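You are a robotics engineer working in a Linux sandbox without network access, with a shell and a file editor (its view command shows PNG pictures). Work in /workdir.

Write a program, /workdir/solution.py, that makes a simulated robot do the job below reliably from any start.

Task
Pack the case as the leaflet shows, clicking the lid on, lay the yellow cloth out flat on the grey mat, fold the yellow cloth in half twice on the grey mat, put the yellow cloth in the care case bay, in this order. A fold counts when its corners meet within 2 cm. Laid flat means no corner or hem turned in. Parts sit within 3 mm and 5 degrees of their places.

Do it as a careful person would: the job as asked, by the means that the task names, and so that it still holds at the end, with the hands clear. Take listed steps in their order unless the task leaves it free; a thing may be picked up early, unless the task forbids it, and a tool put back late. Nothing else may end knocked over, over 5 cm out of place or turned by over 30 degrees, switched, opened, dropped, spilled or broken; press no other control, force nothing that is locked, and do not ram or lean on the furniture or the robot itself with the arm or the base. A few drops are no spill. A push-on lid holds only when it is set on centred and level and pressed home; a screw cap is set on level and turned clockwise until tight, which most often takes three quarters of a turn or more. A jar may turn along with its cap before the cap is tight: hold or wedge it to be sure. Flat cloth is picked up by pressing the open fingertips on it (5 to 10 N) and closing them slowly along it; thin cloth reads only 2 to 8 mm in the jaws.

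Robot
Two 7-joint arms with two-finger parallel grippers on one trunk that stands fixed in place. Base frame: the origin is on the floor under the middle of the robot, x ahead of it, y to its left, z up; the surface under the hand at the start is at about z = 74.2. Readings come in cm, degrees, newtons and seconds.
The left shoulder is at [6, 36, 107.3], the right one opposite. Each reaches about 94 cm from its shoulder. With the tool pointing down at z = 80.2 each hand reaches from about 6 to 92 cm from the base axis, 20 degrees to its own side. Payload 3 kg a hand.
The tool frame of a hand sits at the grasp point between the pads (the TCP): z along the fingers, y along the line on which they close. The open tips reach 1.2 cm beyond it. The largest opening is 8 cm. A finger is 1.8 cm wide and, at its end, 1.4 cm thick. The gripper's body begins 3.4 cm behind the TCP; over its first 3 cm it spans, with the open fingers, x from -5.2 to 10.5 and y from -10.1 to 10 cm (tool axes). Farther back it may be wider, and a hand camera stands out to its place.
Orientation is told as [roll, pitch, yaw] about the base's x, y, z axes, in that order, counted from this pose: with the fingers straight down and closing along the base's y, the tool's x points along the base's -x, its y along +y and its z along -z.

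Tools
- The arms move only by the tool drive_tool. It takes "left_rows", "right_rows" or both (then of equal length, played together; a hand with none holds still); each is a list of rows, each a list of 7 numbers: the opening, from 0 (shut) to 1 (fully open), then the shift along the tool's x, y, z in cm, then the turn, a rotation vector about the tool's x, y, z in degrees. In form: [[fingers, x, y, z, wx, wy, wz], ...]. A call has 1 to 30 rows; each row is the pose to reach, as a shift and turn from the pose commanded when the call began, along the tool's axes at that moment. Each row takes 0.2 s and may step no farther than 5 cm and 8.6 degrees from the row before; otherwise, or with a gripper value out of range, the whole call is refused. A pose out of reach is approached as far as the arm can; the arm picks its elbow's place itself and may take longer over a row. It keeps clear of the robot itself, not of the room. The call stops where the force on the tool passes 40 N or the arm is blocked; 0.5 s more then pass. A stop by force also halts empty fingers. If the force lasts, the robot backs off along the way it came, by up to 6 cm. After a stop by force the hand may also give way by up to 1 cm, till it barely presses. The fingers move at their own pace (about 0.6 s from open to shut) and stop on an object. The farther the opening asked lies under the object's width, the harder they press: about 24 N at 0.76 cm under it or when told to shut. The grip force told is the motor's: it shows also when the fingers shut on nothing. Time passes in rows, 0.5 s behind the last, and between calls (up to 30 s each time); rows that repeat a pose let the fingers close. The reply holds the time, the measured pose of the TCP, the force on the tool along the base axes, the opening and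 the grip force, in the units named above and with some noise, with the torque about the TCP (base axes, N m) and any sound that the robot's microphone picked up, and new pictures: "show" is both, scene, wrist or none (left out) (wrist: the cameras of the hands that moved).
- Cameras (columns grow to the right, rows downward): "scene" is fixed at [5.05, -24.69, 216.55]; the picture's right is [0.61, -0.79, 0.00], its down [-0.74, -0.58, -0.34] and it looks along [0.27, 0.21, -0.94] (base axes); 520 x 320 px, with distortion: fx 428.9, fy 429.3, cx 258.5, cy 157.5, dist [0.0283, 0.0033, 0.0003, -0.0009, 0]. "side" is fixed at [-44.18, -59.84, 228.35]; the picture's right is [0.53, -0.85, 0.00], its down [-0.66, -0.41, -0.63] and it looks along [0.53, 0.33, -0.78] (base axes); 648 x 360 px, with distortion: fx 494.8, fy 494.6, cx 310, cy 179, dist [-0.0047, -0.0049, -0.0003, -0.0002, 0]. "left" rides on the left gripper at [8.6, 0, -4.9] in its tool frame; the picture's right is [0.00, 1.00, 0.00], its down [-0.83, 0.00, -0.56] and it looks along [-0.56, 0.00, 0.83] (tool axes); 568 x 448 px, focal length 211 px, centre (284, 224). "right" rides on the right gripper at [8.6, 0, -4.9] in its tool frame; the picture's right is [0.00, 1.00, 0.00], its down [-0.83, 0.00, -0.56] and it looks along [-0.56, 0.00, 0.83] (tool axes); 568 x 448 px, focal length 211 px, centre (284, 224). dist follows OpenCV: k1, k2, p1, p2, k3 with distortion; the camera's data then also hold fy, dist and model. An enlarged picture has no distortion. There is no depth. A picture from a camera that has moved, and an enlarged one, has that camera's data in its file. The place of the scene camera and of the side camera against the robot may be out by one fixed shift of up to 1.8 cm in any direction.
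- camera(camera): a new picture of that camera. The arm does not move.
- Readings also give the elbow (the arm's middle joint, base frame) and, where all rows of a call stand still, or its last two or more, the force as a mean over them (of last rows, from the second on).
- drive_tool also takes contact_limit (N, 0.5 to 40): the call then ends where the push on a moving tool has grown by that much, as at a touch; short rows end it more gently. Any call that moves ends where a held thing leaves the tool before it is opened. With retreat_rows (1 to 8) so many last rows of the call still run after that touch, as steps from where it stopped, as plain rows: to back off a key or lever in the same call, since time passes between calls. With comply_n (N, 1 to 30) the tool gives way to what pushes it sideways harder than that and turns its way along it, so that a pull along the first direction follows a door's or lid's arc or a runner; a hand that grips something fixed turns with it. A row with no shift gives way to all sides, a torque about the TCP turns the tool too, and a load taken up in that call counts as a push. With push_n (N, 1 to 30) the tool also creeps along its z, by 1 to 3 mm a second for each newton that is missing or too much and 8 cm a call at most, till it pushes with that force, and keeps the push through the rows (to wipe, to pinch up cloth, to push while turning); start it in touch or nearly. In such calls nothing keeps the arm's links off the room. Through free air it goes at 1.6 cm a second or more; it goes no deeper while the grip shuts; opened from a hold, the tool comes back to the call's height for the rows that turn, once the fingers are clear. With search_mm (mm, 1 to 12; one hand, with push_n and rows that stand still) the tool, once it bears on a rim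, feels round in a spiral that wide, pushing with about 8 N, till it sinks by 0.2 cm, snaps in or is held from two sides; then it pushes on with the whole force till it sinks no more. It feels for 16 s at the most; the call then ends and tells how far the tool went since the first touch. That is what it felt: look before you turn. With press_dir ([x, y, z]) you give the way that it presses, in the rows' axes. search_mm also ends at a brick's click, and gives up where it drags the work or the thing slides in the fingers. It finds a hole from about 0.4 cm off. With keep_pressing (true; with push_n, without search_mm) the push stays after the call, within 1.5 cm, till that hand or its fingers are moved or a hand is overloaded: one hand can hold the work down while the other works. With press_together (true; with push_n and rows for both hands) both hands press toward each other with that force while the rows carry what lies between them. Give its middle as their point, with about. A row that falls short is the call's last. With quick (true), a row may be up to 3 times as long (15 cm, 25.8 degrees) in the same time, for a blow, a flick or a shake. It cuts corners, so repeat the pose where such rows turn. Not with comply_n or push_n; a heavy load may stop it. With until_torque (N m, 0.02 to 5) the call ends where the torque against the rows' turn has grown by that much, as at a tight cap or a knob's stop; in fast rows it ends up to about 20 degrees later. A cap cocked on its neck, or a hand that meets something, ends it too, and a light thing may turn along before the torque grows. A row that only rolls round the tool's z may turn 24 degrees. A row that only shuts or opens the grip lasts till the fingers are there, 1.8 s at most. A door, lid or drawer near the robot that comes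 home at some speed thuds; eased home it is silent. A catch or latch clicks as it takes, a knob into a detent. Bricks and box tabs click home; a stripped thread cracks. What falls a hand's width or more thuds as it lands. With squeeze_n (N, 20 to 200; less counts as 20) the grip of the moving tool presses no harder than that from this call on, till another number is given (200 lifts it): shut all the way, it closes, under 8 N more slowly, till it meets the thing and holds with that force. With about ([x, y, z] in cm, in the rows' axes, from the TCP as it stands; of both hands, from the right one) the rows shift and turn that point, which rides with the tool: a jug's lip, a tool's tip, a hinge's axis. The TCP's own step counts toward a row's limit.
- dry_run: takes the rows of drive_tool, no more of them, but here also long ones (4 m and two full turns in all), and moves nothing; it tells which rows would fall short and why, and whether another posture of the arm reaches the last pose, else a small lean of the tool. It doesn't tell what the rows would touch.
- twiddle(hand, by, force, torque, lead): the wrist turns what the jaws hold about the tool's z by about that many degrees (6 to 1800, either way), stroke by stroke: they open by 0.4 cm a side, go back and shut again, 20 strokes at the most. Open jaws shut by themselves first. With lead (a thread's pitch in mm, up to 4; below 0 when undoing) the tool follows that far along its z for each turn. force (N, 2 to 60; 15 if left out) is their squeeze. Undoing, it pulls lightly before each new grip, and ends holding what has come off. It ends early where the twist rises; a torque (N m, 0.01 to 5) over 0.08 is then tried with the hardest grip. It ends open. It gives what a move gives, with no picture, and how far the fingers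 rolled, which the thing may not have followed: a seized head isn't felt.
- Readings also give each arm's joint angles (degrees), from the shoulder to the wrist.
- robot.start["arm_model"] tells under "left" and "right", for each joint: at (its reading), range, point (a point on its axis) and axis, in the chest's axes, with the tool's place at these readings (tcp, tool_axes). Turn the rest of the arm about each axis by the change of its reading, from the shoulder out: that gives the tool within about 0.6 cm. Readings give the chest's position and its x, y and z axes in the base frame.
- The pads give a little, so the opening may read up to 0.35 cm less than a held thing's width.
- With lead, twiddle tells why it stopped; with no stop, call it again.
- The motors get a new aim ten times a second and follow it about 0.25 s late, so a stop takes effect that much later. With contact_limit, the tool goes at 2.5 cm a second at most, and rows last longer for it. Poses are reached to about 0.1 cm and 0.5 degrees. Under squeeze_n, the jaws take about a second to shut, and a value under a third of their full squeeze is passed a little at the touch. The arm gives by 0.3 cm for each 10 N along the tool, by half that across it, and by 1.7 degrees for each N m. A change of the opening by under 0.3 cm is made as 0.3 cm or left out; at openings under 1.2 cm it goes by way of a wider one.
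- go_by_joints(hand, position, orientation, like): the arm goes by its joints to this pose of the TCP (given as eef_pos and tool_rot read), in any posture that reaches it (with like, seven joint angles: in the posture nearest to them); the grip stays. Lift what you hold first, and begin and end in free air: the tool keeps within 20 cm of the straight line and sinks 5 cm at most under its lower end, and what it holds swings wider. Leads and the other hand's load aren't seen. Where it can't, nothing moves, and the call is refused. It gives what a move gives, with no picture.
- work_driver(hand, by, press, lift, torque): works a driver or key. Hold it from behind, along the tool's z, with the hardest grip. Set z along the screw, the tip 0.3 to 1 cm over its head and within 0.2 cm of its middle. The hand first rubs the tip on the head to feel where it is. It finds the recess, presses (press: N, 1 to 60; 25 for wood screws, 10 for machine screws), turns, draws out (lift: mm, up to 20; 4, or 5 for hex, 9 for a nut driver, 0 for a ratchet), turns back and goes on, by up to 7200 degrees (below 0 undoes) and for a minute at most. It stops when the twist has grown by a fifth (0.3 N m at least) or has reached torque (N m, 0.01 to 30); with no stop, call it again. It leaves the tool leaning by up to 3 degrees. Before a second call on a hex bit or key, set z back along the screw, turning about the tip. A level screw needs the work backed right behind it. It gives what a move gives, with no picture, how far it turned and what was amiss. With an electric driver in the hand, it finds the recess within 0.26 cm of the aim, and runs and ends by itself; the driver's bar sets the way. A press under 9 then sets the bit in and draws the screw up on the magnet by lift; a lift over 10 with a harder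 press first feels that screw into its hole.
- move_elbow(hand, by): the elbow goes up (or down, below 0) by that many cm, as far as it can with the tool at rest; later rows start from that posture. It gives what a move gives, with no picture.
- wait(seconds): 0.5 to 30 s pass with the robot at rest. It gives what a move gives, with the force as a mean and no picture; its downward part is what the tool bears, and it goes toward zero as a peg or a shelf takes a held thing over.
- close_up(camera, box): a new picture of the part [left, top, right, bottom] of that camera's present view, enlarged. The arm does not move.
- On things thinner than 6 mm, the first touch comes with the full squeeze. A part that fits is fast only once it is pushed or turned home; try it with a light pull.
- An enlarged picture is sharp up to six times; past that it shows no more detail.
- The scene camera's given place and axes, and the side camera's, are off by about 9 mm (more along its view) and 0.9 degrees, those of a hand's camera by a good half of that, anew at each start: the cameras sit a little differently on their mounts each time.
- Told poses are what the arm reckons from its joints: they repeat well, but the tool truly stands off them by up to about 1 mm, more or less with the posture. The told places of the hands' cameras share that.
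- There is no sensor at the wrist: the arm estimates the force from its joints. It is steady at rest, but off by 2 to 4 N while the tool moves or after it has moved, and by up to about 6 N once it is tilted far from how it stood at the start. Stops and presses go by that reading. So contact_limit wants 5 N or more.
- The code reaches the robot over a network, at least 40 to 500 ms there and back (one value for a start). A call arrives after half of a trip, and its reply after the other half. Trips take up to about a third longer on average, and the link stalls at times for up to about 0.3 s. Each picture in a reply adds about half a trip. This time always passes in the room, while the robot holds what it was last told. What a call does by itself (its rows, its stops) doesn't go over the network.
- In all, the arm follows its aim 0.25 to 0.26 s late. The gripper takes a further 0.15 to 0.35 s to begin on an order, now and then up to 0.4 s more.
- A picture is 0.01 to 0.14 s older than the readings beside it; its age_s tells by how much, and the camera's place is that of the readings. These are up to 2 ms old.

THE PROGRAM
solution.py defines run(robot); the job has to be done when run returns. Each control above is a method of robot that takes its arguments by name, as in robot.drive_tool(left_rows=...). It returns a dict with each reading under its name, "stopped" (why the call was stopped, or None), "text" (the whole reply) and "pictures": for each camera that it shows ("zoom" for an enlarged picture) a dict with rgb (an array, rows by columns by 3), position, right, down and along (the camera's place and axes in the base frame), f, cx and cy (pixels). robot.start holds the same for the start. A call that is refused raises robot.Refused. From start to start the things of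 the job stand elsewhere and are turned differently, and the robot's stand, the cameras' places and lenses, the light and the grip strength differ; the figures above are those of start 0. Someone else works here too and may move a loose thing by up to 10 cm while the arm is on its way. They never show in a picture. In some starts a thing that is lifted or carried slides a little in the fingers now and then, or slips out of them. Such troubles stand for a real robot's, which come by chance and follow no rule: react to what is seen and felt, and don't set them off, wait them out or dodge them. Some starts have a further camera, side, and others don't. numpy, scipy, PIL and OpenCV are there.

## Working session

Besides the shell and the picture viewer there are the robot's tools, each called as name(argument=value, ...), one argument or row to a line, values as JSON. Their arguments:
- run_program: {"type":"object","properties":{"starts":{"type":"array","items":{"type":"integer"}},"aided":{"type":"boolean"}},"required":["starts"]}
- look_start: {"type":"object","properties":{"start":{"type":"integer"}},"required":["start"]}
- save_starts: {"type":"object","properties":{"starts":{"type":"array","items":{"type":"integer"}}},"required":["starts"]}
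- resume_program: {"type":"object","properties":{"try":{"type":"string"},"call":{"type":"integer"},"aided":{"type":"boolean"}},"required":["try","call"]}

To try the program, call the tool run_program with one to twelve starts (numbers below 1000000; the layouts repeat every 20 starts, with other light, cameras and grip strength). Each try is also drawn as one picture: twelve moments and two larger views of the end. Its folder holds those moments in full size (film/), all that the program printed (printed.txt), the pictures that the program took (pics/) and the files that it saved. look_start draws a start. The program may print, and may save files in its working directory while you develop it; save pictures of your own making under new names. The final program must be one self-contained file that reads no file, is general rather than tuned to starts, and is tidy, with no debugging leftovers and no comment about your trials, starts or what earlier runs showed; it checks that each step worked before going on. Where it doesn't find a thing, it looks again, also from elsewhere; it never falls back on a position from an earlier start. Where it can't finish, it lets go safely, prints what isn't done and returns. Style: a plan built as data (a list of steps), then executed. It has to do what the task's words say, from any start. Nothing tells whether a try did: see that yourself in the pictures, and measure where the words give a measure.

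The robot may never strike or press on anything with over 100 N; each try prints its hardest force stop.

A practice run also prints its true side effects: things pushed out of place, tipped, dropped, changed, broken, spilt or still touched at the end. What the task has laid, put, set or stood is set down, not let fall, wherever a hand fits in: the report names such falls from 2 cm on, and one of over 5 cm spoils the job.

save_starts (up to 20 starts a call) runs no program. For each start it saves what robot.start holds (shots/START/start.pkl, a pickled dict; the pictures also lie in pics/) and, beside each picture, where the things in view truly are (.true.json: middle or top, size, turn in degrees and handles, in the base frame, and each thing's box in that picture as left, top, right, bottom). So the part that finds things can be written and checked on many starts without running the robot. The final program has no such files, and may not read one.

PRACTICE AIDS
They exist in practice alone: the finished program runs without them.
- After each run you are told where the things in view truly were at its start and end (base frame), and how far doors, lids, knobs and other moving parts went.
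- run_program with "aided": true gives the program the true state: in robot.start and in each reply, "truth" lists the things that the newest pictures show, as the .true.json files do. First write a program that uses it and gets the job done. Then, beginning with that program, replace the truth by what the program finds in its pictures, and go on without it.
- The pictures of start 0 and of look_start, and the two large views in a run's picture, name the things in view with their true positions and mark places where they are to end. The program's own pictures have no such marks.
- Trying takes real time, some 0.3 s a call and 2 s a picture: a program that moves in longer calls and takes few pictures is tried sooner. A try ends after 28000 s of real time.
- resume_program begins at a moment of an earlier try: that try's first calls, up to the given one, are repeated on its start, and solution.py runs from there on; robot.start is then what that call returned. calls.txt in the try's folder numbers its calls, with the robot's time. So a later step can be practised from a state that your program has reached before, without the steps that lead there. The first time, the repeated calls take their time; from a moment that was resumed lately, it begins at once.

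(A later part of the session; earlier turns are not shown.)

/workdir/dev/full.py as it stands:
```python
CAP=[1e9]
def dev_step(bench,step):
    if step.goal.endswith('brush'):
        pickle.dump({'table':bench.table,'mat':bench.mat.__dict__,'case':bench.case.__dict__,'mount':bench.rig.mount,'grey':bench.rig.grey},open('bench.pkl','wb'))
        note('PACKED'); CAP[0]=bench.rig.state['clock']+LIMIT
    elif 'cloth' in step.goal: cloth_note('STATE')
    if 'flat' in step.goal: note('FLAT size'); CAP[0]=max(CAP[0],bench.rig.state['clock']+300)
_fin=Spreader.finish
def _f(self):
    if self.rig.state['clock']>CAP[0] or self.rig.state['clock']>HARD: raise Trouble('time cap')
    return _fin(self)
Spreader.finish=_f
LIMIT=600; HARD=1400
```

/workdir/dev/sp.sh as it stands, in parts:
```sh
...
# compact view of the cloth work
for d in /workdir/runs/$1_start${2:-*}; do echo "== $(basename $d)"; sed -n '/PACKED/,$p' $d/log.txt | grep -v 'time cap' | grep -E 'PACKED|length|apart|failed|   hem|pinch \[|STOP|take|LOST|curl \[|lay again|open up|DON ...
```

```bash
cd /workdir; L(){ awk -v a=$2 -v b=$3 '$1>=a && $1<=b' runs/083_start$1/log.txt | grep -vE "look |measure size|STATE|follow case|  line " | sed 's/array//g; s/  */ /g; s/np.float64//g; s/out of reach, approached as far as the arm can//; s/; the commanded pose.*//; s/[()]//g' | awk '{$2=""; print}' | cut -c1-${4:-165}; }; echo 45; L 45 1196 1440; echo 31; L 31 840 983;  for s in 24 26 34; do echo $s; grep -E "bared|measure \[|pinch \[|squared|toppled|laid" runs/083_start$s/log.txt | tail -17 | sed -E 's/\[\[.*\]\]//; s/  */ /g' | awk '{$1="";$2=""; printf "%s|",$0}'; echo; done
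```

```text
45
1197.8  measure [[46.2,6.6,0.9],[75.7,6.7,0.1],[76.3,6.0,0.3],[46.6,6.4,0.5]] 0.53 1.7 {12:0.9,03:0.6}
1197.8  excess [0.7 0.19] 0.98
1197.8  DONE fold the cloth in half
1207.5  bared 0.00 0.00 [[46.2,6.6,0.9],[75.7,6.7,0.1],[76.3,6.0,0.3],[46.6,6.4,0.5]] 0.53 1.7 {12:0.9,03:0.6}
1213.8  press 'l', [ 60.56, 4.28, -90.52, 0. ], [-0.01, -0. , 0.21], 4.1
1219.0  bared 1.33 0.47 [[46.7,6.3,0.9],[75.5,6.2,0.1],[76.3,6.0,0.1],[46.7,6.3,0.7]] 0.51 0.9 {12:0.8,03:0.2}
1225.3  press 'l', [ 60.54, 3.28, -90.52, 0. ], [-0.06, -0.05, 0.18], 6.0
1230.3  bared 0.61 0.65 [[46.8,6.3,0.9],[75.4,6.2,0.1],[76.3,6.0,0.1],[46.7,6.3,0.8]] 0.51 1.0 {12:0.9,03:0.1}
1252.8  press 'l', [ 60.56, 6.06, -90.52, -28. ], [ 0.03, -0.04, 0.12], 2.7 'r', [ 60.36, -7.91, 90.81, -15. ], [0.05, 0.02, 0.09], 3.6
1263.0  pinch ['left', 0.23, 'right', 0.0]
1263.0  pinched [[47.9,7.7,1.1],[73.2,6.2,0.2],[73.5,6.5,0.1],[48.4,7.4,0.7]] 0.46 2.5 {12:0.4,03:0.7}
1263.0  CLOTH LOST {'right'} [[60.36, -7.78, 76.13]]
1280.0  bared 0.00 0.64 [[47.3,7.5,1.1],[74.3,5.6,0.2],[74.3,6.1,0.1],[48.3,7.5,0.5]] 0.47 2.1 {12:0.5,03:1.2}
1286.5  press 'l', [ 60.54, 3.2 , -90.52, 0. ], [-0.02, -0.06, 0.22], 4.5
1291.7  bared 0.81 0.92 [[47.4,7.5,1.1],[74.4,5.4,0.1],[74.3,6.1,0.1],[48.3,7.5,0.6]] 0.47 2.0 {12:0.7,03:1.0}
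1299.4  press 'l', [ 60.53, 2.87, -90.52, 0. ], [0.06, 0.08, 0.18], 4.4
1304.4  bared 0.53 1.26 [[47.5,7.5,0.9],[74.5,5.0,0.1],[74.3,6.1,0.1],[48.3,7.5,0.5]] 0.48 2.1 {12:1.1,03:0.9}
1327.2  press 'l', [ 60.53, 5.92, -90.52, -28. ], [-0.04, -0.15, 0.17], 4.3 'r', [ 60.48, -7.27, 90.81, -15. ], [0.09, 0.15, 0.12], 4.0
1336.1  pinch ['left', 0.27, 'right', 0.2]
1336.1  pinched [[50.3,9.0,1.3],[71.8,4.6,0.1],[71.2,6.8,0.3],[50.2,8.8,0.6]] 0.41 3.6 {12:2.3,03:0.7}
1343.0  hung [[43.0,9.7,6.1],[46.2,5.6,6.2],[46.5,8.9,5.8],[44.3,9.2,5.7]] 0.11 19.3 {01:5.2,02:3.6,12:3.3,03:1.4,13:4.1,23:2.2}
1347.7  laid [[53.0,11.4,0.7],[56.6,5.5,0.1],[55.0,8.6,0.1],[53.4,11.0,0.5]] 0.25 3.7 {02:3.5,12:3.5,03:0.6,23:2.9}
1353.2  toppled [[53.4,10.7,0.6],[56.6,5.4,0.1],[54.9,8.4,0.1],[53.9,10.4,0.4]] 0.26 3.5 {02:2.8,12:3.4,03:0.6,13:5.7,23:2.3}
1364.5  measure [[53.3,10.7,0.7],[56.6,5.4,0.1],[54.9,8.4,0.1],[53.9,10.4,0.4]] 0.27 3.2 {02:2.9,12:3.4,03:0.7,13:5.7,23:2.3}
1364.5  excess [1.78 0.56] 0.91
1379.6  squared [[53.5,10.2,1.3],[56.6,5.4,0.2],[55.1,8.0,0.1],[53.7,10.5,0.7]] 0.28 3.0 {01:5.8,02:3.0,12:3.0,03:0.7,13:5.9,23:2.9}
1385.6  measure [[53.5,10.2,1.3],[56.6,5.4,0.2],[55.1,8.0,0.1],[53.7,10.5,0.7]] 0.28 3.0 {01:5.8,02:3.0,12:3.0,03:0.7,13:5.9,23:2.9}
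1385.6  excess [1.78 0.64] 0.91
1385.6  DONE fold the cloth in half again
1393.3  measure [[53.5,10.2,1.3],[56.6,5.4,0.2],[55.1,8.0,0.1],[53.7,10.5,0.7]] 0.28 3.0 {01:5.8,02:3.0,12:3.0,03:0.7,13:5.9,23:2.9}
1393.3  excess [1.75 0.62] 0.91
1403.5  press 'r', [66.28, 0.03, 85.04, 0. ], [-0.01, -0.01, 0.15], 4.5
1406.3  STOP close stopped in row 9 right hand: the held thing left the tool
1410.9  pinch ['right', 0.2]
1410.9  pinched [[54.6,11.0,1.0],[56.5,5.5,0.1],[54.8,8.2,0.1],[53.6,10.6,0.7]] 0.25 3.5 {01:5.9,02:2.9,12:3.2,03:1.1,13:5.9,23:2.7}
1417.7  towed [[80.6,-5.1,1.5],[75.4,-2.3,0.1],[78.6,-1.8,0.1],[81.0,-1.7,0.6]] 0.25 3.7 {02:4.1,12:3.2,03:3.5,13:5.7,23:2.5}
1423.0  towed [[68.1,-14.1,0.7],[62.1,-12.5,0.1],[65.1,-11.1,0.1],[67.8,-10.7,0.8]] 0.27 5.4 {02:4.3,12:3.3,03:3.4,23:2.8}
1427.7  towed [[65.8,-27.6,3.2],[60.5,-27.4,0.5],[61.9,-25.3,0.5],[63.6,-25.1,3.6]] 0.27 4.2 {01:6.0,02:5.3,12:2.5,03:3.4,13:5.0,23:3.5}
1432.0  toppled [[65.6,-27.6,3.4],[60.5,-27.4,0.4],[61.9,-25.3,0.5],[63.5,-25.2,3.5]] 0.28 4.2 {01:5.9,02:5.2,12:2.5,03:3.2,13:4.8,23:3.4}
1437.7  measure [[65.6,-27.6,3.4],[60.5,-27.4,0.5],[61.9,-25.3,0.5],[63.5,-25.2,3.5]] 0.28 4.2 {01:5.9,02:5.2,12:2.5,03:3.2,13:4.8,23:3.4}
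1437.7  excess [3.45 2.54] 0.8
1437.7  TROUBLE put the cloth in the bay the corners of the cloth do not meet
1437.7  TROUBLE lay the cloth out flat on the mat time cap
1437.7  TROUBLE lay the cloth out flat on the mat time cap
1437.7  TROUBLE lay the cloth out flat on the mat time cap
1437.7  TROUBLE lay the cloth out flat on the mat time cap
31
841.5  measure [[31.4,-8.3,0.1],[60.7,-8.4,0.1],[61.0,-8.6,0.1],[31.7,-8.8,0.1]] 0.51 1.5 {12:0.4,03:0.6}
841.5  excess [0.74 0.25] 0.97
841.5  DONE fold the cloth in half
850.5  bared 0.00 0.00 [[31.4,-8.3,0.1],[60.7,-8.4,0.1],[61.0,-8.6,0.1],[31.7,-8.8,0.1]] 0.51 1.5 {12:0.4,03:0.6}
856.1  press 'l', [ 45.76, -10.79, -90.84, 0. ], [ 0.04, -0.01, 0.21], 2.5
860.8  bared 1.33 0.53 [[31.8,-8.7,0.1],[60.5,-9.0,0.2],[61.0,-8.6,0.1],[31.6,-8.8,0.1]] 0.51 1.0 {12:0.6,03:0.2}
866.4  press 'l', [ 45.77, -11.85, -90.84, 0. ], [-0.01, -0.05, 0.18], 3.4
871.0  bared 0.55 0.71 [[31.9,-8.8,0.1],[60.4,-9.0,0.2],[61.0,-8.6,0.1],[31.6,-8.8,0.1]] 0.51 1.1 {12:0.7,03:0.3}
893.6  press 'l', [ 45.81, -9.01, -90.84, -28. ], [ 0.11, -0.26, 0.14], 4.0 'r', [ 45.61, -22.92, 89.53, -15. ], [-0.03, 0.03, 0.07], 3.2
895.6  STOP close stopped in row 3 right hand: the force on the tool passed its limit at 40 N the readings are from after the
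900.3  pinch ['left', 0.24, 'right', 0.0]
900.3  pinched [[33.2,-7.9,0.1],[58.1,-6.9,0.2],[58.7,-6.4,0.1],[33.3,-8.1,0.1]] 0.48 2.6 {12:0.8,03:0.2}
900.3  CLOTH LOST {'right'} [[ 45.63, -22.94, 76.51]]
925.6  bared 0.00 0.00 [[32.8,-8.1,0.1],[59.3,-7.4,0.1],[58.7,-6.4,0.2],[33.3,-8.1,0.1]] 0.49 1.9 {12:1.2,03:0.5}
931.2  press 'l', [ 45.73, -11.14, -90.84, 0. ], [ 0.02, -0.06, 0.21], 3.6
936.2  bared 1.70 1.34 [[33.3,-8.3,0.2],[58.9,-7.9,0.2],[58.7,-6.4,0.2],[33.2,-8.1,0.1]] 0.48 2.2 {12:1.5,03:0.2}
959.7  press 'l', [ 45.86, -9.1 , -90.84, -28. ], [ 0.03, -0.17, 0.13], 3.2 'r', [ 45.55, -22.34, 89.53, -15. ], [ 0. , -0.01, 0.12], 5.8
972.3  pinch ['left', 0.36, 'right', 0.0]
972.3  pinched [[32.9,-9.5,0.2],[57.0,-6.0,0.2],[56.4,-4.5,0.4],[32.9,-9.5,0.1]] 0.47 3.0 {12:1.6,03:0.1}
972.3  CLOTH LOST {'right'} [[ 45.51, -22.3 , 76.46]]
982.6  TROUBLE fold the cloth in half again the strip could not be pinched
24
  pinch [('right', 0.16)]|  pinch [('right', 0.23)]|  pinch [('left', 0.21), ('right', 0.21)]|  laid 0.49 2.9 {01:0.2,23:0.9}|  measure 0.53 1.2 {01:0.2,23:0.9}|  bared 0.00 0.00 0.53 1.2 {01:0.2,23:0.9}|  bared 1.33 1.01 0.54 1.2 {01:0.6,23:1.6}|  pinch [('left', 0.53), ('right', 0.16)]|  laid 0.25 3.3 {01:1.9,02:2.3,12:0.8,03:2.0,13:0.9,23:1.4}|  toppled 0.24 3.0 {01:1.2,02:1.6,12:0.6,03:1.4,13:1.0,23:1.5}|  measure 0.26 2.4 {01:1.3,02:1.6,12:0.6,03:1.4,13:1.0,23:1.5}|  squared 0.26 2.4 {01:0.5,02:0.6,12:0.1,03:1.8,13:1.4,23:1.4}|  measure 0.26 2.4 {01:0.5,02:0.6,12:0.1,03:1.8,13:1.4,23:1.4}|  measure 0.26 2.4 {01:0.5,02:0.6,12:0.1,03:1.8,13:1.4,23:1.4}|  pinch [('right', 0.37)]|  toppled 0.24 3.3 {01:0.3,02:0.3,12:0.2,03:1.4,13:1.2,23:1.2}|  measure 0.25 3.1 {01:0.3,02:0.4,12:0.2,03:1.4,13:1.2,23:1.2}|
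26
  pinch [('right', 0.0)]|  pinch [('right', 0.2)]|  pinch [('left', 0.22), ('right', 0.26)]|  laid 0.5 2.8 {12:0.5,03:0.8}|  measure 0.53 0.8 {12:0.5,03:0.8}|  bared 0.00 0.00 0.53 0.8 {12:0.5,03:0.8}|  bared 1.33 0.72 0.53 1.0 {12:0.4,03:1.3}|  pinch [('left', 0.42), ('right', 0.32)]|  laid 0.24 3.1 {01:0.7,02:1.4,12:1.1,03:1.4,13:1.0,23:2.0}|  toppled 0.25 2.7 {01:0.6,02:1.0,12:0.8,03:1.4,13:1.1,23:1.7}|  measure 0.27 1.8 {01:0.6,02:1.0,12:0.8,03:1.4,13:1.0,23:1.6}|  squared 0.27 1.3 {01:0.4,02:1.6,12:1.4,03:1.1,13:0.9,23:1.6}|  measure 0.27 1.3 {01:0.4,02:1.6,12:1.4,03:1.1,13:0.9,23:1.6}|  measure 0.27 1.3 {01:0.4,02:1.6,12:1.4,03:1.1,13:0.9,23:1.6}|  pinch [('right', 0.46)]|  toppled 0.25 3.1 {01:0.5,02:0.8,12:0.4,03:1.0,13:0.8,23:1.0}|  measure 0.26 1.9 {01:0.5,02:0.8,12:0.4,03:1.0,13:0.8,23:1.0}|
34
  pinch [('right', 0.2)]|  pinch [('left', 0.23), ('right', 0.2)]|  laid 0.5 2.8 {12:1.3,03:0.7}|  measure 0.52 1.7 {12:1.3,03:0.7}|  bared 0.00 0.00 0.52 1.7 {12:1.3,03:0.7}|  bared 1.33 0.39 0.51 0.8 {12:0.8,03:0.3}|  bared 0.69 0.73 0.51 1.1 {12:0.7,03:0.4}|  pinch [('left', 0.31), ('right', 0.2)]|  laid 0.23 3.4 {01:1.9,02:0.9,12:1.1,03:0.6,13:1.3,23:0.5}|  toppled 0.25 2.8 {01:1.0,02:0.5,12:0.8,03:0.2,13:0.9,23:0.4}|  measure 0.27 2.0 {01:1.1,02:0.5,12:0.8,03:0.2,13:0.9,23:0.4}|  squared 0.27 1.4 {01:0.9,02:0.9,12:1.4,03:0.2,13:0.9,23:0.7}|  measure 0.27 1.4 {01:0.9,02:0.9,12:1.4,03:0.2,13:0.9,23:0.7}|  measure 0.27 1.4 {01:0.9,02:0.9,12:1.4,03:0.2,13:0.9,23:0.7}|  pinch [('right', 0.43)]|  toppled 0.24 3.6 {01:0.5,02:1.1,12:0.8,03:0.4,13:0.3,23:0.7}|  measure 0.25 2.0 {01:0.4,02:1.1,12:0.8,03:0.4,13:0.3,23:0.7}|
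```

```bash
cd /workdir; wc -l src/*.py dev/full.py dev/devhead.py dev/chead.py; cat src/s00_head.py src/s10_geom.py src/s40_rig.py
```

```text
    22 src/s00_head.py
   236 src/s10_geom.py
   293 src/s20_parts.py
   129 src/s30_cloth.py
   189 src/s40_rig.py
   179 src/s45_bench.py
   433 src/s50_pack.py
   193 src/s60_cloth_hands.py
   322 src/s70_spread.py
   203 src/s80_fold.py
    50 src/s90_plan.py
    13 dev/full.py
    46 dev/devhead.py
   108 dev/chead.py
  2416 total
"""Pack a care case, then lay out, fold and stow its cloth, with two arms.

All lengths are in cm and all angles in degrees, in the robot's base frame.
The hand cameras are calibrated on the mat first; everything else is found in their pictures.
"""
from dataclasses import dataclass
from functools import partial
from typing import Callable

import cv2
import numpy as np
from scipy import ndimage, optimize
from scipy.spatial.transform import Rotation

HANDS = ("left", "right")
UP = np.array([0.0, 0.0, 1.0])


class Trouble(Exception):
    """A step cannot be completed."""


# ---------------------------------------------------------------- geometry and pictures

def unit(v):
    v = np.asarray(v, float)
    return v / max(np.linalg.norm(v), 1e-9)


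def heading(degrees):
    return np.array([np.cos(np.radians(degrees)), np.sin(np.radians(degrees))])


def bearing(v):
    return float(np.degrees(np.arctan2(v[1], v[0])))


def wrap(degrees, period=360.0):
    return (degrees + period / 2) % period - period / 2


def left_of(v):
    return np.array([-v[1], v[0]])


def at(xy, z):
    """Points of the plane lifted to height z."""
    xy = np.asarray(xy, float)[..., :2]
    return np.concatenate([xy, np.broadcast_to(np.asarray(z, float)[..., None], xy.shape[:-1] + (1,))], -1)


def turn(vector_degrees):
    return Rotation.from_rotvec(np.asarray(vector_degrees, float), degrees=True).as_matrix()


def attitude(yaw=0.0, pitch=0.0, roll=0.0):
    """Tool axes (as columns) for the robot's roll, pitch and yaw; all zero is fingers down."""
    return Rotation.from_euler("xyz", [roll, pitch, yaw], degrees=True).as_matrix() @ np.diag([-1.0, 1.0, -1.0])


@dataclass
class Frame:
    """A place and a direction on the table."""
    origin: np.ndarray
    yaw: float

    def world(self, ahead, left):
        return self.origin + np.multiply.outer(ahead, heading(self.yaw)) + np.multiply.outer(left, heading(self.yaw + 90))

    def local(self, xy):
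        d = np.asarray(xy, float)[..., :2] - self.origin
        return np.stack([d @ heading(self.yaw), d @ heading(self.yaw + 90)], -1)


class Picture:
    """A hand camera's picture.

    `mount` corrects the told camera pose by a shift and a turn in camera axes.
    `grey` is the mat's colour in this camera and sets the white balance.
    """

    def __init__(self, data, mount=np.zeros(6), grey=np.full(3, 120.0)):
        self.rgb = np.asarray(data["rgb"], np.float32) * (120 / grey).astype(np.float32)
        self.f, self.centre = float(data["f"]), np.array([data["cx"], data["cy"]], float) - 0.5
        self.told_position = np.array(data["position"], float)
        self.told_axes = np.array([data["right"], data["down"], data["along"]], float).T
        self.remount(mount)

    def remount(self, mount):
        self.position = self.told_position + self.told_axes @ mount[:3]
        self.axes = self.told_axes @ turn(mount[3:])
        return self

    def pixels(self, points):
        d = (np.asarray(points, float) - self.position) @ self.axes
        return self.centre + self.f * d[..., :2] / np.maximum(d[..., 2:], 1e-3)

    def on_plane(self, pixels, z):
        d = at((np.asarray(pixels, float) - self.centre) / self.f, 1.0) @ self.axes.T
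        return (self.position + d * ((z - self.position[2]) / d[..., 2])[..., None])[..., :2]

    def colours(self, points, image=None):
        """What the picture shows at these points in space; NaN outside it."""
        image = self.rgb if image is None else image
        uv = self.pixels(points).astype(np.float32)
        flat = uv.reshape(-1, 2)
        rows = np.resize(flat, (-(-len(flat) // 1024), 1024, 2))
        out = cv2.remap(image, rows, None, cv2.INTER_LINEAR, borderMode=cv2.BORDER_REPLICATE)
        out = out.reshape((-1,) + image.shape[2:])[:len(flat)]
        out[((flat < 0) | (flat > np.array(image.shape[1::-1]) - 1)).any(1)] = np.nan
        return out.reshape(uv.shape[:-1] + image.shape[2:])

    def hide(self, corners, margin):
        """Blanks the convex solid with these corners, widened by `margin` degrees."""
        mask = np.zeros(self.rgb.shape[:2], np.uint8)
        hull = cv2.convexHull(np.clip(self.pixels(corners), -2e4, 2e4).round().astype(np.int32))
        cv2.fillConvexPoly(mask, hull, 1)
        cv2.polylines(mask, [hull], True, 1, 1 + int(2 * self.f * np.radians(margin)))
        self.rgb[mask > 0] = np.nan

    def tones(self):
        """Per pixel, as logarithms: brightness against the mat, red against green, blue against green."""
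        red, green, blue = np.moveaxis(np.log(blurred(self.rgb, 0.7) / 120 + 0.04), -1, 0)
        return np.dstack([green, red - green, blue - green])


class Grid:
    """A square patch of the table as an image: rows run along x, columns along y."""

    def __init__(self, centre, half, density):
        self.density, self.size = density, int(round(2 * half * density))
        self.corner = np.asarray(centre, float)[:2] - (self.size - 1) / 2 / density

    def places(self, cells=None):
        if cells is None:
            cells = np.stack(np.meshgrid(np.arange(self.size), np.arange(self.size), indexing="ij"), -1)
        return self.corner + np.asarray(cells, float) / self.density

    def cells(self, xy):
        return (np.asarray(xy, float)[..., :2] - self.corner) * self.density

    def view(self, picture, z, image=None):
        return picture.colours(at(self.places(), z), image)


def box_corners(xs, ys, zs):
    return np.array([(x, y, z) for x in xs for y in ys for z in zs], float)


def blurred(image, sigma):
    return cv2.GaussianBlur(image, (0, 0), sigma)


def warmth(rgb):
    """Red against blue, whatever the brightness: low on grey, high on wood."""
    return (rgb[..., 0] - rgb[..., 2]) / (rgb[..., 0] + rgb[..., 2] + 10)


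def peak(score):
    """The place of the highest score, to a fraction of a cell."""
    cell = np.array(np.unravel_index(np.argmax(score), score.shape))
    place = cell.astype(float)
    for axis, step in enumerate(np.eye(2, dtype=int)):
        if 0 < cell[axis] < score.shape[axis] - 1:
            a, b, c = score[tuple(cell - step)], score[tuple(cell)], score[tuple(cell + step)]
            place[axis] += np.clip(0.5 * (a - c) / min(a - 2 * b + c, -1e-9), -0.5, 0.5)
    return place, float(score[tuple(cell)])


def find_rectangle(contrast, grid, length, width, yaws):
    """The rectangle that is high in `contrast` within and low just outside, with its weakest side's step."""
    contrast = np.nan_to_num(contrast, nan=float(np.nanmedian(contrast))).astype(np.float32)
    stencil = Grid((0, 0), np.hypot(length, width) / 2 + 2.5, grid.density)
    stencil.size |= 1
    offsets = stencil.places() - stencil.places().mean((0, 1))
    best = (-np.inf, None, 0.0)
    for yaw in yaws:
        local = Frame(np.zeros(2), yaw).local(offsets)
        sides = []
        for axis, sign in ((0, 1), (0, -1), (1, 1), (1, -1)):
            out = sign * local[..., axis] - (length, width)[axis] / 2
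            kernel = -out * np.exp(-out ** 2 / 1.2) * (np.abs(local[..., 1 - axis]) < (width, length)[axis] / 2)
            kernel = np.where(kernel > 0, kernel / kernel[kernel > 0].sum(), -kernel / kernel[kernel < 0].sum())
            sides.append(cv2.filter2D(contrast, -1, kernel.astype(np.float32), borderType=cv2.BORDER_REPLICATE))
        cell, score = peak(np.mean(sides, 0) + np.min(sides, 0))
        if score > best[0]:
            weakest = float(np.min(sides, 0)[tuple(np.round(cell).astype(int))])
            best = (score, Frame(grid.places(cell), float(yaw)), weakest)
    return best[1], best[2]


# ---------------------------------------------------------------- the mat and the camera mounts

MAT_SIDE = 36.0
MAT_THICKNESS = 0.2


def find_mat(picture, z):
    grid = Grid(picture.position, 60, 2.5)
    grey = -np.clip(warmth(grid.view(picture, z)), -0.3, 0.35)
    mat, _ = find_rectangle(grey, grid, MAT_SIDE, MAT_SIDE, np.arange(-44, 46, 3))
    mat, step = find_rectangle(grey, grid, MAT_SIDE, MAT_SIDE, mat.yaw + np.arange(-2, 2.1, 0.5))
    return mat if step > 0.04 else None


def mat_landmarks(pictures, mat, z):
    """Spots of the mat's grain that are seen in several pictures: (spot, picture, pixel) triples."""
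    grid = Grid(mat.origin, 24, 6)
    patch, reach = 15, 24
    grains = []
    for picture in pictures:
        grey = np.log(picture.rgb.mean(2) + 10)
        view = grid.view(picture, z, grey)
        view = np.nan_to_num(view, nan=float(np.nanmean(view)))
        grains.append(np.clip(blurred(view, 0.8) - blurred(view, 4), -0.06, 0.06))
    sightings, spots = [], 0
    for first, grain in enumerate(grains):
        for ahead in np.arange(-14, 14.1, 4.6):
            for left in np.arange(-14, 14.1, 4.6):
                r, c = np.round(grid.cells(mat.world(ahead, left))).astype(int)
                sample = grain[r - patch:r + patch + 1, c - patch:c + patch + 1]
                if min(r, c) < patch + reach or sample.std() < 0.003:
                    continue
                seen = [(first, np.array([r, c], float))]
                for other in range(first + 1, len(grains)):
                    area = grains[other][r - patch - reach:r + patch + reach + 1, c - patch - reach:c + patch + reach + 1]
                    cell, likeness = peak(cv2.matchTemplate(area, sample, cv2.TM_CCOEFF_NORMED))
                    if likeness > 0.6:
                        seen.append((other, cell + [r - reach, c - reach]))
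                if len(seen) > 1:
                    sightings += [(spots, i, pictures[i].pixels(at(grid.places(cell), z))) for i, cell in seen]
                    spots += 1
    return sightings


def calibrate(pictures, mat, z):
    """The mount correction of one camera under which its pictures of the mat agree, and the error left."""
    mount, error = np.zeros(6), np.inf
    for _ in range(2):
        sightings = mat_landmarks([p.remount(mount) for p in pictures], mat, z)
        if len(sightings) < 60:
            return mount, np.inf
        spot, shown_in, pixel = (np.array(column) for column in zip(*sightings))
        origin = np.unique(spot, return_index=True)[1][spot]
        later = origin != np.arange(len(spot))

        def gaps(trial):
            places = np.zeros((len(spot), 2))
            for i, picture in enumerate(pictures):
                places[shown_in == i] = picture.remount(trial).on_plane(pixel[shown_in == i], z)
            return (places - places[origin])[later].ravel()

        for scale in (0.5, 0.05):
            mount = optimize.least_squares(lambda m: np.r_[gaps(m), 0.03 * m], mount, loss="cauchy", f_scale=scale).x
        error = float(np.median(np.abs(gaps(mount))))
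    return mount, error


# ---------------------------------------------------------------- the arms

TIP = 1.2                                       # the fingertips reach this far beyond the TCP
CAMERA_PLACE = np.array([8.6, 0.0, -4.9])       # in tool axes
CAMERA_AXES = np.array([[0.0, -0.83, -0.56], [1.0, 0.0, 0.0], [0.0, -0.56, 0.83]])
PICTURE_SIZE = np.array([568, 448])
FOCAL_LENGTH = 211.0
NEAREST, REACH = 31.5, 76.0                     # from the shoulder, on the level, with the fingers down
WRIST = 20.7                                    # from the TCP back to the wrist
SIDE = {"left": 1, "right": -1}
OTHER = {"left": "right", "right": "left"}


def pose(xy, z, yaw=0.0, pitch=0.0, roll=0.0):
    return np.array([xy[0], xy[1], z, yaw, pitch, roll], float)


def raised(place, z):
    return np.r_[place[:2], z, place[3:]]


class Rig:
    """Both arms and their cameras. A pose is [x, y, z, yaw, pitch, roll] of the TCP."""

    def __init__(self, robot):
        self.robot = robot
        self.state = robot.start
        chest = np.array(self.state["chest position"])
        self.shoulder = {h: (chest + self.state["arm_model"][h]["point"][1])[:2] for h in HANDS}
        self.shoulder_height = chest[2]
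        self.opening = {h: 8.0 for h in HANDS}
        self.mount = {h: np.zeros(6) for h in HANDS}
        self.grey = {h: np.full(3, 120.0) for h in HANDS}
        self.heard = []

    # readings

    def pose(self, hand):
        roll, pitch, yaw = self.state[hand + "_tool_rot"]
        position = self.state[hand + "_eef_pos"]
        return pose(position, position[2], self.wrist_yaw(hand, position, yaw), pitch, roll)

    def width(self, hand):
        return self.state[hand + "_width"]

    def force(self, hand):
        return np.array(self.state[hand + "_contact_force"])

    def stretch(self, hand, xy):
        return np.linalg.norm(np.asarray(xy)[..., :2] - self.shoulder[hand], axis=-1)

    def easy_yaw(self, hand, xy):
        """The yaw in the middle of the wrist's range."""
        return bearing(np.asarray(xy[:2]) - self.shoulder[hand]) - 45 * SIDE[hand]

    def wrist_yaw(self, hand, xy, yaw, period=360.0):
        """Of the yaws that equal this one up to `period`, the one nearest the middle of the wrist's range."""
        middle = self.easy_yaw(hand, xy)
        return middle + wrap(yaw - middle, period)

    def lean(self, hand, xy, yaw):
        """The least pitch at which the hand reaches this place with this yaw; 90 if none does."""
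        distance = self.stretch(hand, xy)
        shift = np.clip(distance, NEAREST, REACH) - distance
        outward = heading(yaw) @ unit(np.asarray(xy[:2]) - self.shoulder[hand])
        return float(np.degrees(np.arcsin(shift / WRIST / outward))) if abs(shift) < WRIST * abs(outward) else 90.0 * bool(shift)

    # moves

    def play(self, tracks, **options):
        """Drives the hands through these poses, one per row. Returns why it stopped early, or None."""
        base = {hand: self.pose(hand) for hand in tracks}
        done, total = 0, len(next(iter(tracks.values())))
        while done < total:
            count = min(30, total - done)
            for hand, track in tracks.items():
                turned = np.linalg.norm(np.array(track[done:done + count])[:, 3:] - base[hand][3:], axis=1)
                count = min(count, max(1, int(np.argmax(np.r_[turned, np.inf] > 120))))
            rows = {}
            for hand, track in tracks.items():
                axes = attitude(*base[hand][3:])
                rows[hand + "_rows"] = [
                    [self.opening[hand] / 8, *((p[:3] - base[hand][:3]) @ axes).tolist(),
                     *Rotation.from_matrix(axes.T @ attitude(*p[3:])).as_rotvec(degrees=True).tolist()]
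                    for p in track[done:done + count]]
                base[hand] = track[done + count - 1]
            self.state = self.robot.drive_tool(**rows, **options)
            if self.state.get("heard"):
                self.heard.append(str(self.state["heard"]))
            short = [key for key in self.state if "out of reach" in key]
            if self.state["stopped"] or short:
                return self.state["stopped"] or short[0]
            done += count
        return None

    def move(self, paths, step=4.0, rest=0, smooth=False, **options):
        """Moves the hands together through their waypoints, by at most `step` cm a row, and rests for some rows."""
        paths = {hand: np.vstack([self.pose(hand), path]) for hand, path in paths.items()}
        legs = np.max([np.maximum(np.linalg.norm(np.diff(path[:, :3], axis=0), axis=1) / step,
                                  np.linalg.norm(np.diff(path[:, 3:], axis=0), axis=1) / 7.0)
                       for path in paths.values()], 0)
        if smooth:
            marks = np.r_[0, np.cumsum(legs + 1e-6)]
            ramp = np.arange(1, np.ceil(marks[-1]) + 4)
            pace = np.minimum(1, np.minimum(ramp, ramp[::-1]) / 4)
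            times = np.cumsum(pace) / pace.sum() * marks[-1]
        else:
            marks = np.r_[0, np.cumsum(np.maximum(1, np.ceil(legs - 0.02)))]
            times = np.arange(1, marks[-1] + 1)
        times = np.r_[times, [marks[-1]] * rest]
        return self.play({hand: np.stack([np.interp(times, marks, column) for column in path.T], 1)
                          for hand, path in paths.items()}, **options)

    def go(self, hand, *path, **options):
        return self.move({hand: path}, **options)

    def unwind(self, hand, target):
        """Goes by the joints to a pose in free air, into the posture with the elbow up."""
        azimuth = bearing(target[:2] - self.shoulder[hand])
        like = [-SIDE[hand] * azimuth, 0, 0, 125, 0, 55, SIDE[hand] * (target[3] - azimuth)]
        try:
            self.state = self.robot.go_by_joints(hand=hand, position=target[:3].tolist(),
                                                 orientation=target[:2:-1].tolist(), like=like)
        except self.robot.Refused:
            pass

    def twisted(self, hand):
        return abs(self.state[hand + "_joint angles"][4]) > 60

    def settle(self, hand, target, tolerance=0.035):
        """Takes out what is left of the way to `target`."""
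        for _ in range(3):
            gap = target - self.pose(hand)
            if np.linalg.norm(gap[:2]) < tolerance and abs(gap[2]) < 0.1 and np.abs(gap[4:]).max() < 0.35:
                break
            self.go(hand, target, rest=1)

    def set_opening(self, hands, opening, **options):
        for hand in hands:
            self.opening[hand] = float(np.clip(opening, 0, 8))
        return self.play({hand: [self.pose(hand)] * 2 for hand in hands}, **options)

    def close_along(self, hands, openings, anchor=(0.0, 0.0), **options):
        """Takes the fingers through these openings, one per row. The finger toward `anchor` keeps its place."""
        rows = {}
        for hand in hands:
            self.opening[hand] = float(openings[-1])
            drift = at(anchor, 0.0) @ attitude(*self.pose(hand)[3:]) / 2
            rows[hand + "_rows"] = [[float(opening) / 8, *((openings[0] - opening) * drift).tolist(), 0.0, 0.0, 0.0]
                                    for opening in openings]
        self.state = self.robot.drive_tool(**rows, **options)

    def lower(self, hand, z, step=0.25, limit=5.0):
        """Goes straight down to z, and tells whether something stopped it first."""
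        return self.go(hand, raised(self.pose(hand), z), step=step, contact_limit=limit) is not None

    # cameras

    @staticmethod
    def viewpoint(target, distance, yaw, pitch, straight_down=False):
        """The pose that has the camera this far from `target`: facing it, or right above it."""
        tool = attitude(yaw, pitch)
        position = np.asarray(target) - tool @ CAMERA_PLACE + distance * (UP if straight_down else -tool @ CAMERA_AXES[:, 2])
        return pose(position, position[2], yaw, pitch)

    def look(self, hand, target=None, radius=None):
        """A picture, enlarged around `target` if one is given, with the hand itself blanked."""
        place = self.pose(hand)
        tool = attitude(*place[3:])
        if target is None:
            data = self.robot.camera(camera=hand)["pictures"][hand]
        else:
            offset = ((np.asarray(target) - place[:3]) @ tool - CAMERA_PLACE) @ CAMERA_AXES
            depth = max(offset[2], 1.0)
            half = PICTURE_SIZE / PICTURE_SIZE[1] * np.clip(radius * FOCAL_LENGTH / depth, 38, PICTURE_SIZE[1] / 2)
            middle = np.clip(PICTURE_SIZE / 2 + FOCAL_LENGTH * offset[:2] / depth, half, PICTURE_SIZE - half)
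            box = np.clip(np.r_[middle - half, middle + half].round(), 0, np.tile(PICTURE_SIZE, 2))
            data = self.robot.close_up(camera=hand, box=box.astype(int).tolist())["pictures"]["zoom"]
        picture = Picture(data, self.mount[hand], self.grey[hand])
        gap = self.width(hand) / 2
        margin = 0.8 if self.mount[hand].any() else 5.0
        for side in (1, -1):
            finger = np.r_[box_corners((-0.95, 0.95), (side * gap, side * (gap + 1.45)), (TIP, -1.0)),
                           box_corners((-1.1, 1.1), (side * (gap + 0.3), side * (gap + 2.8)), (-3.2, -4.4))]
            picture.hide(finger @ tool.T + place[:3], margin)
        picture.hide(box_corners((-3.2, 3.2), (-10.1, 10.1), (-3.4, -5.0)) @ tool.T + place[:3], margin)
        return picture
```

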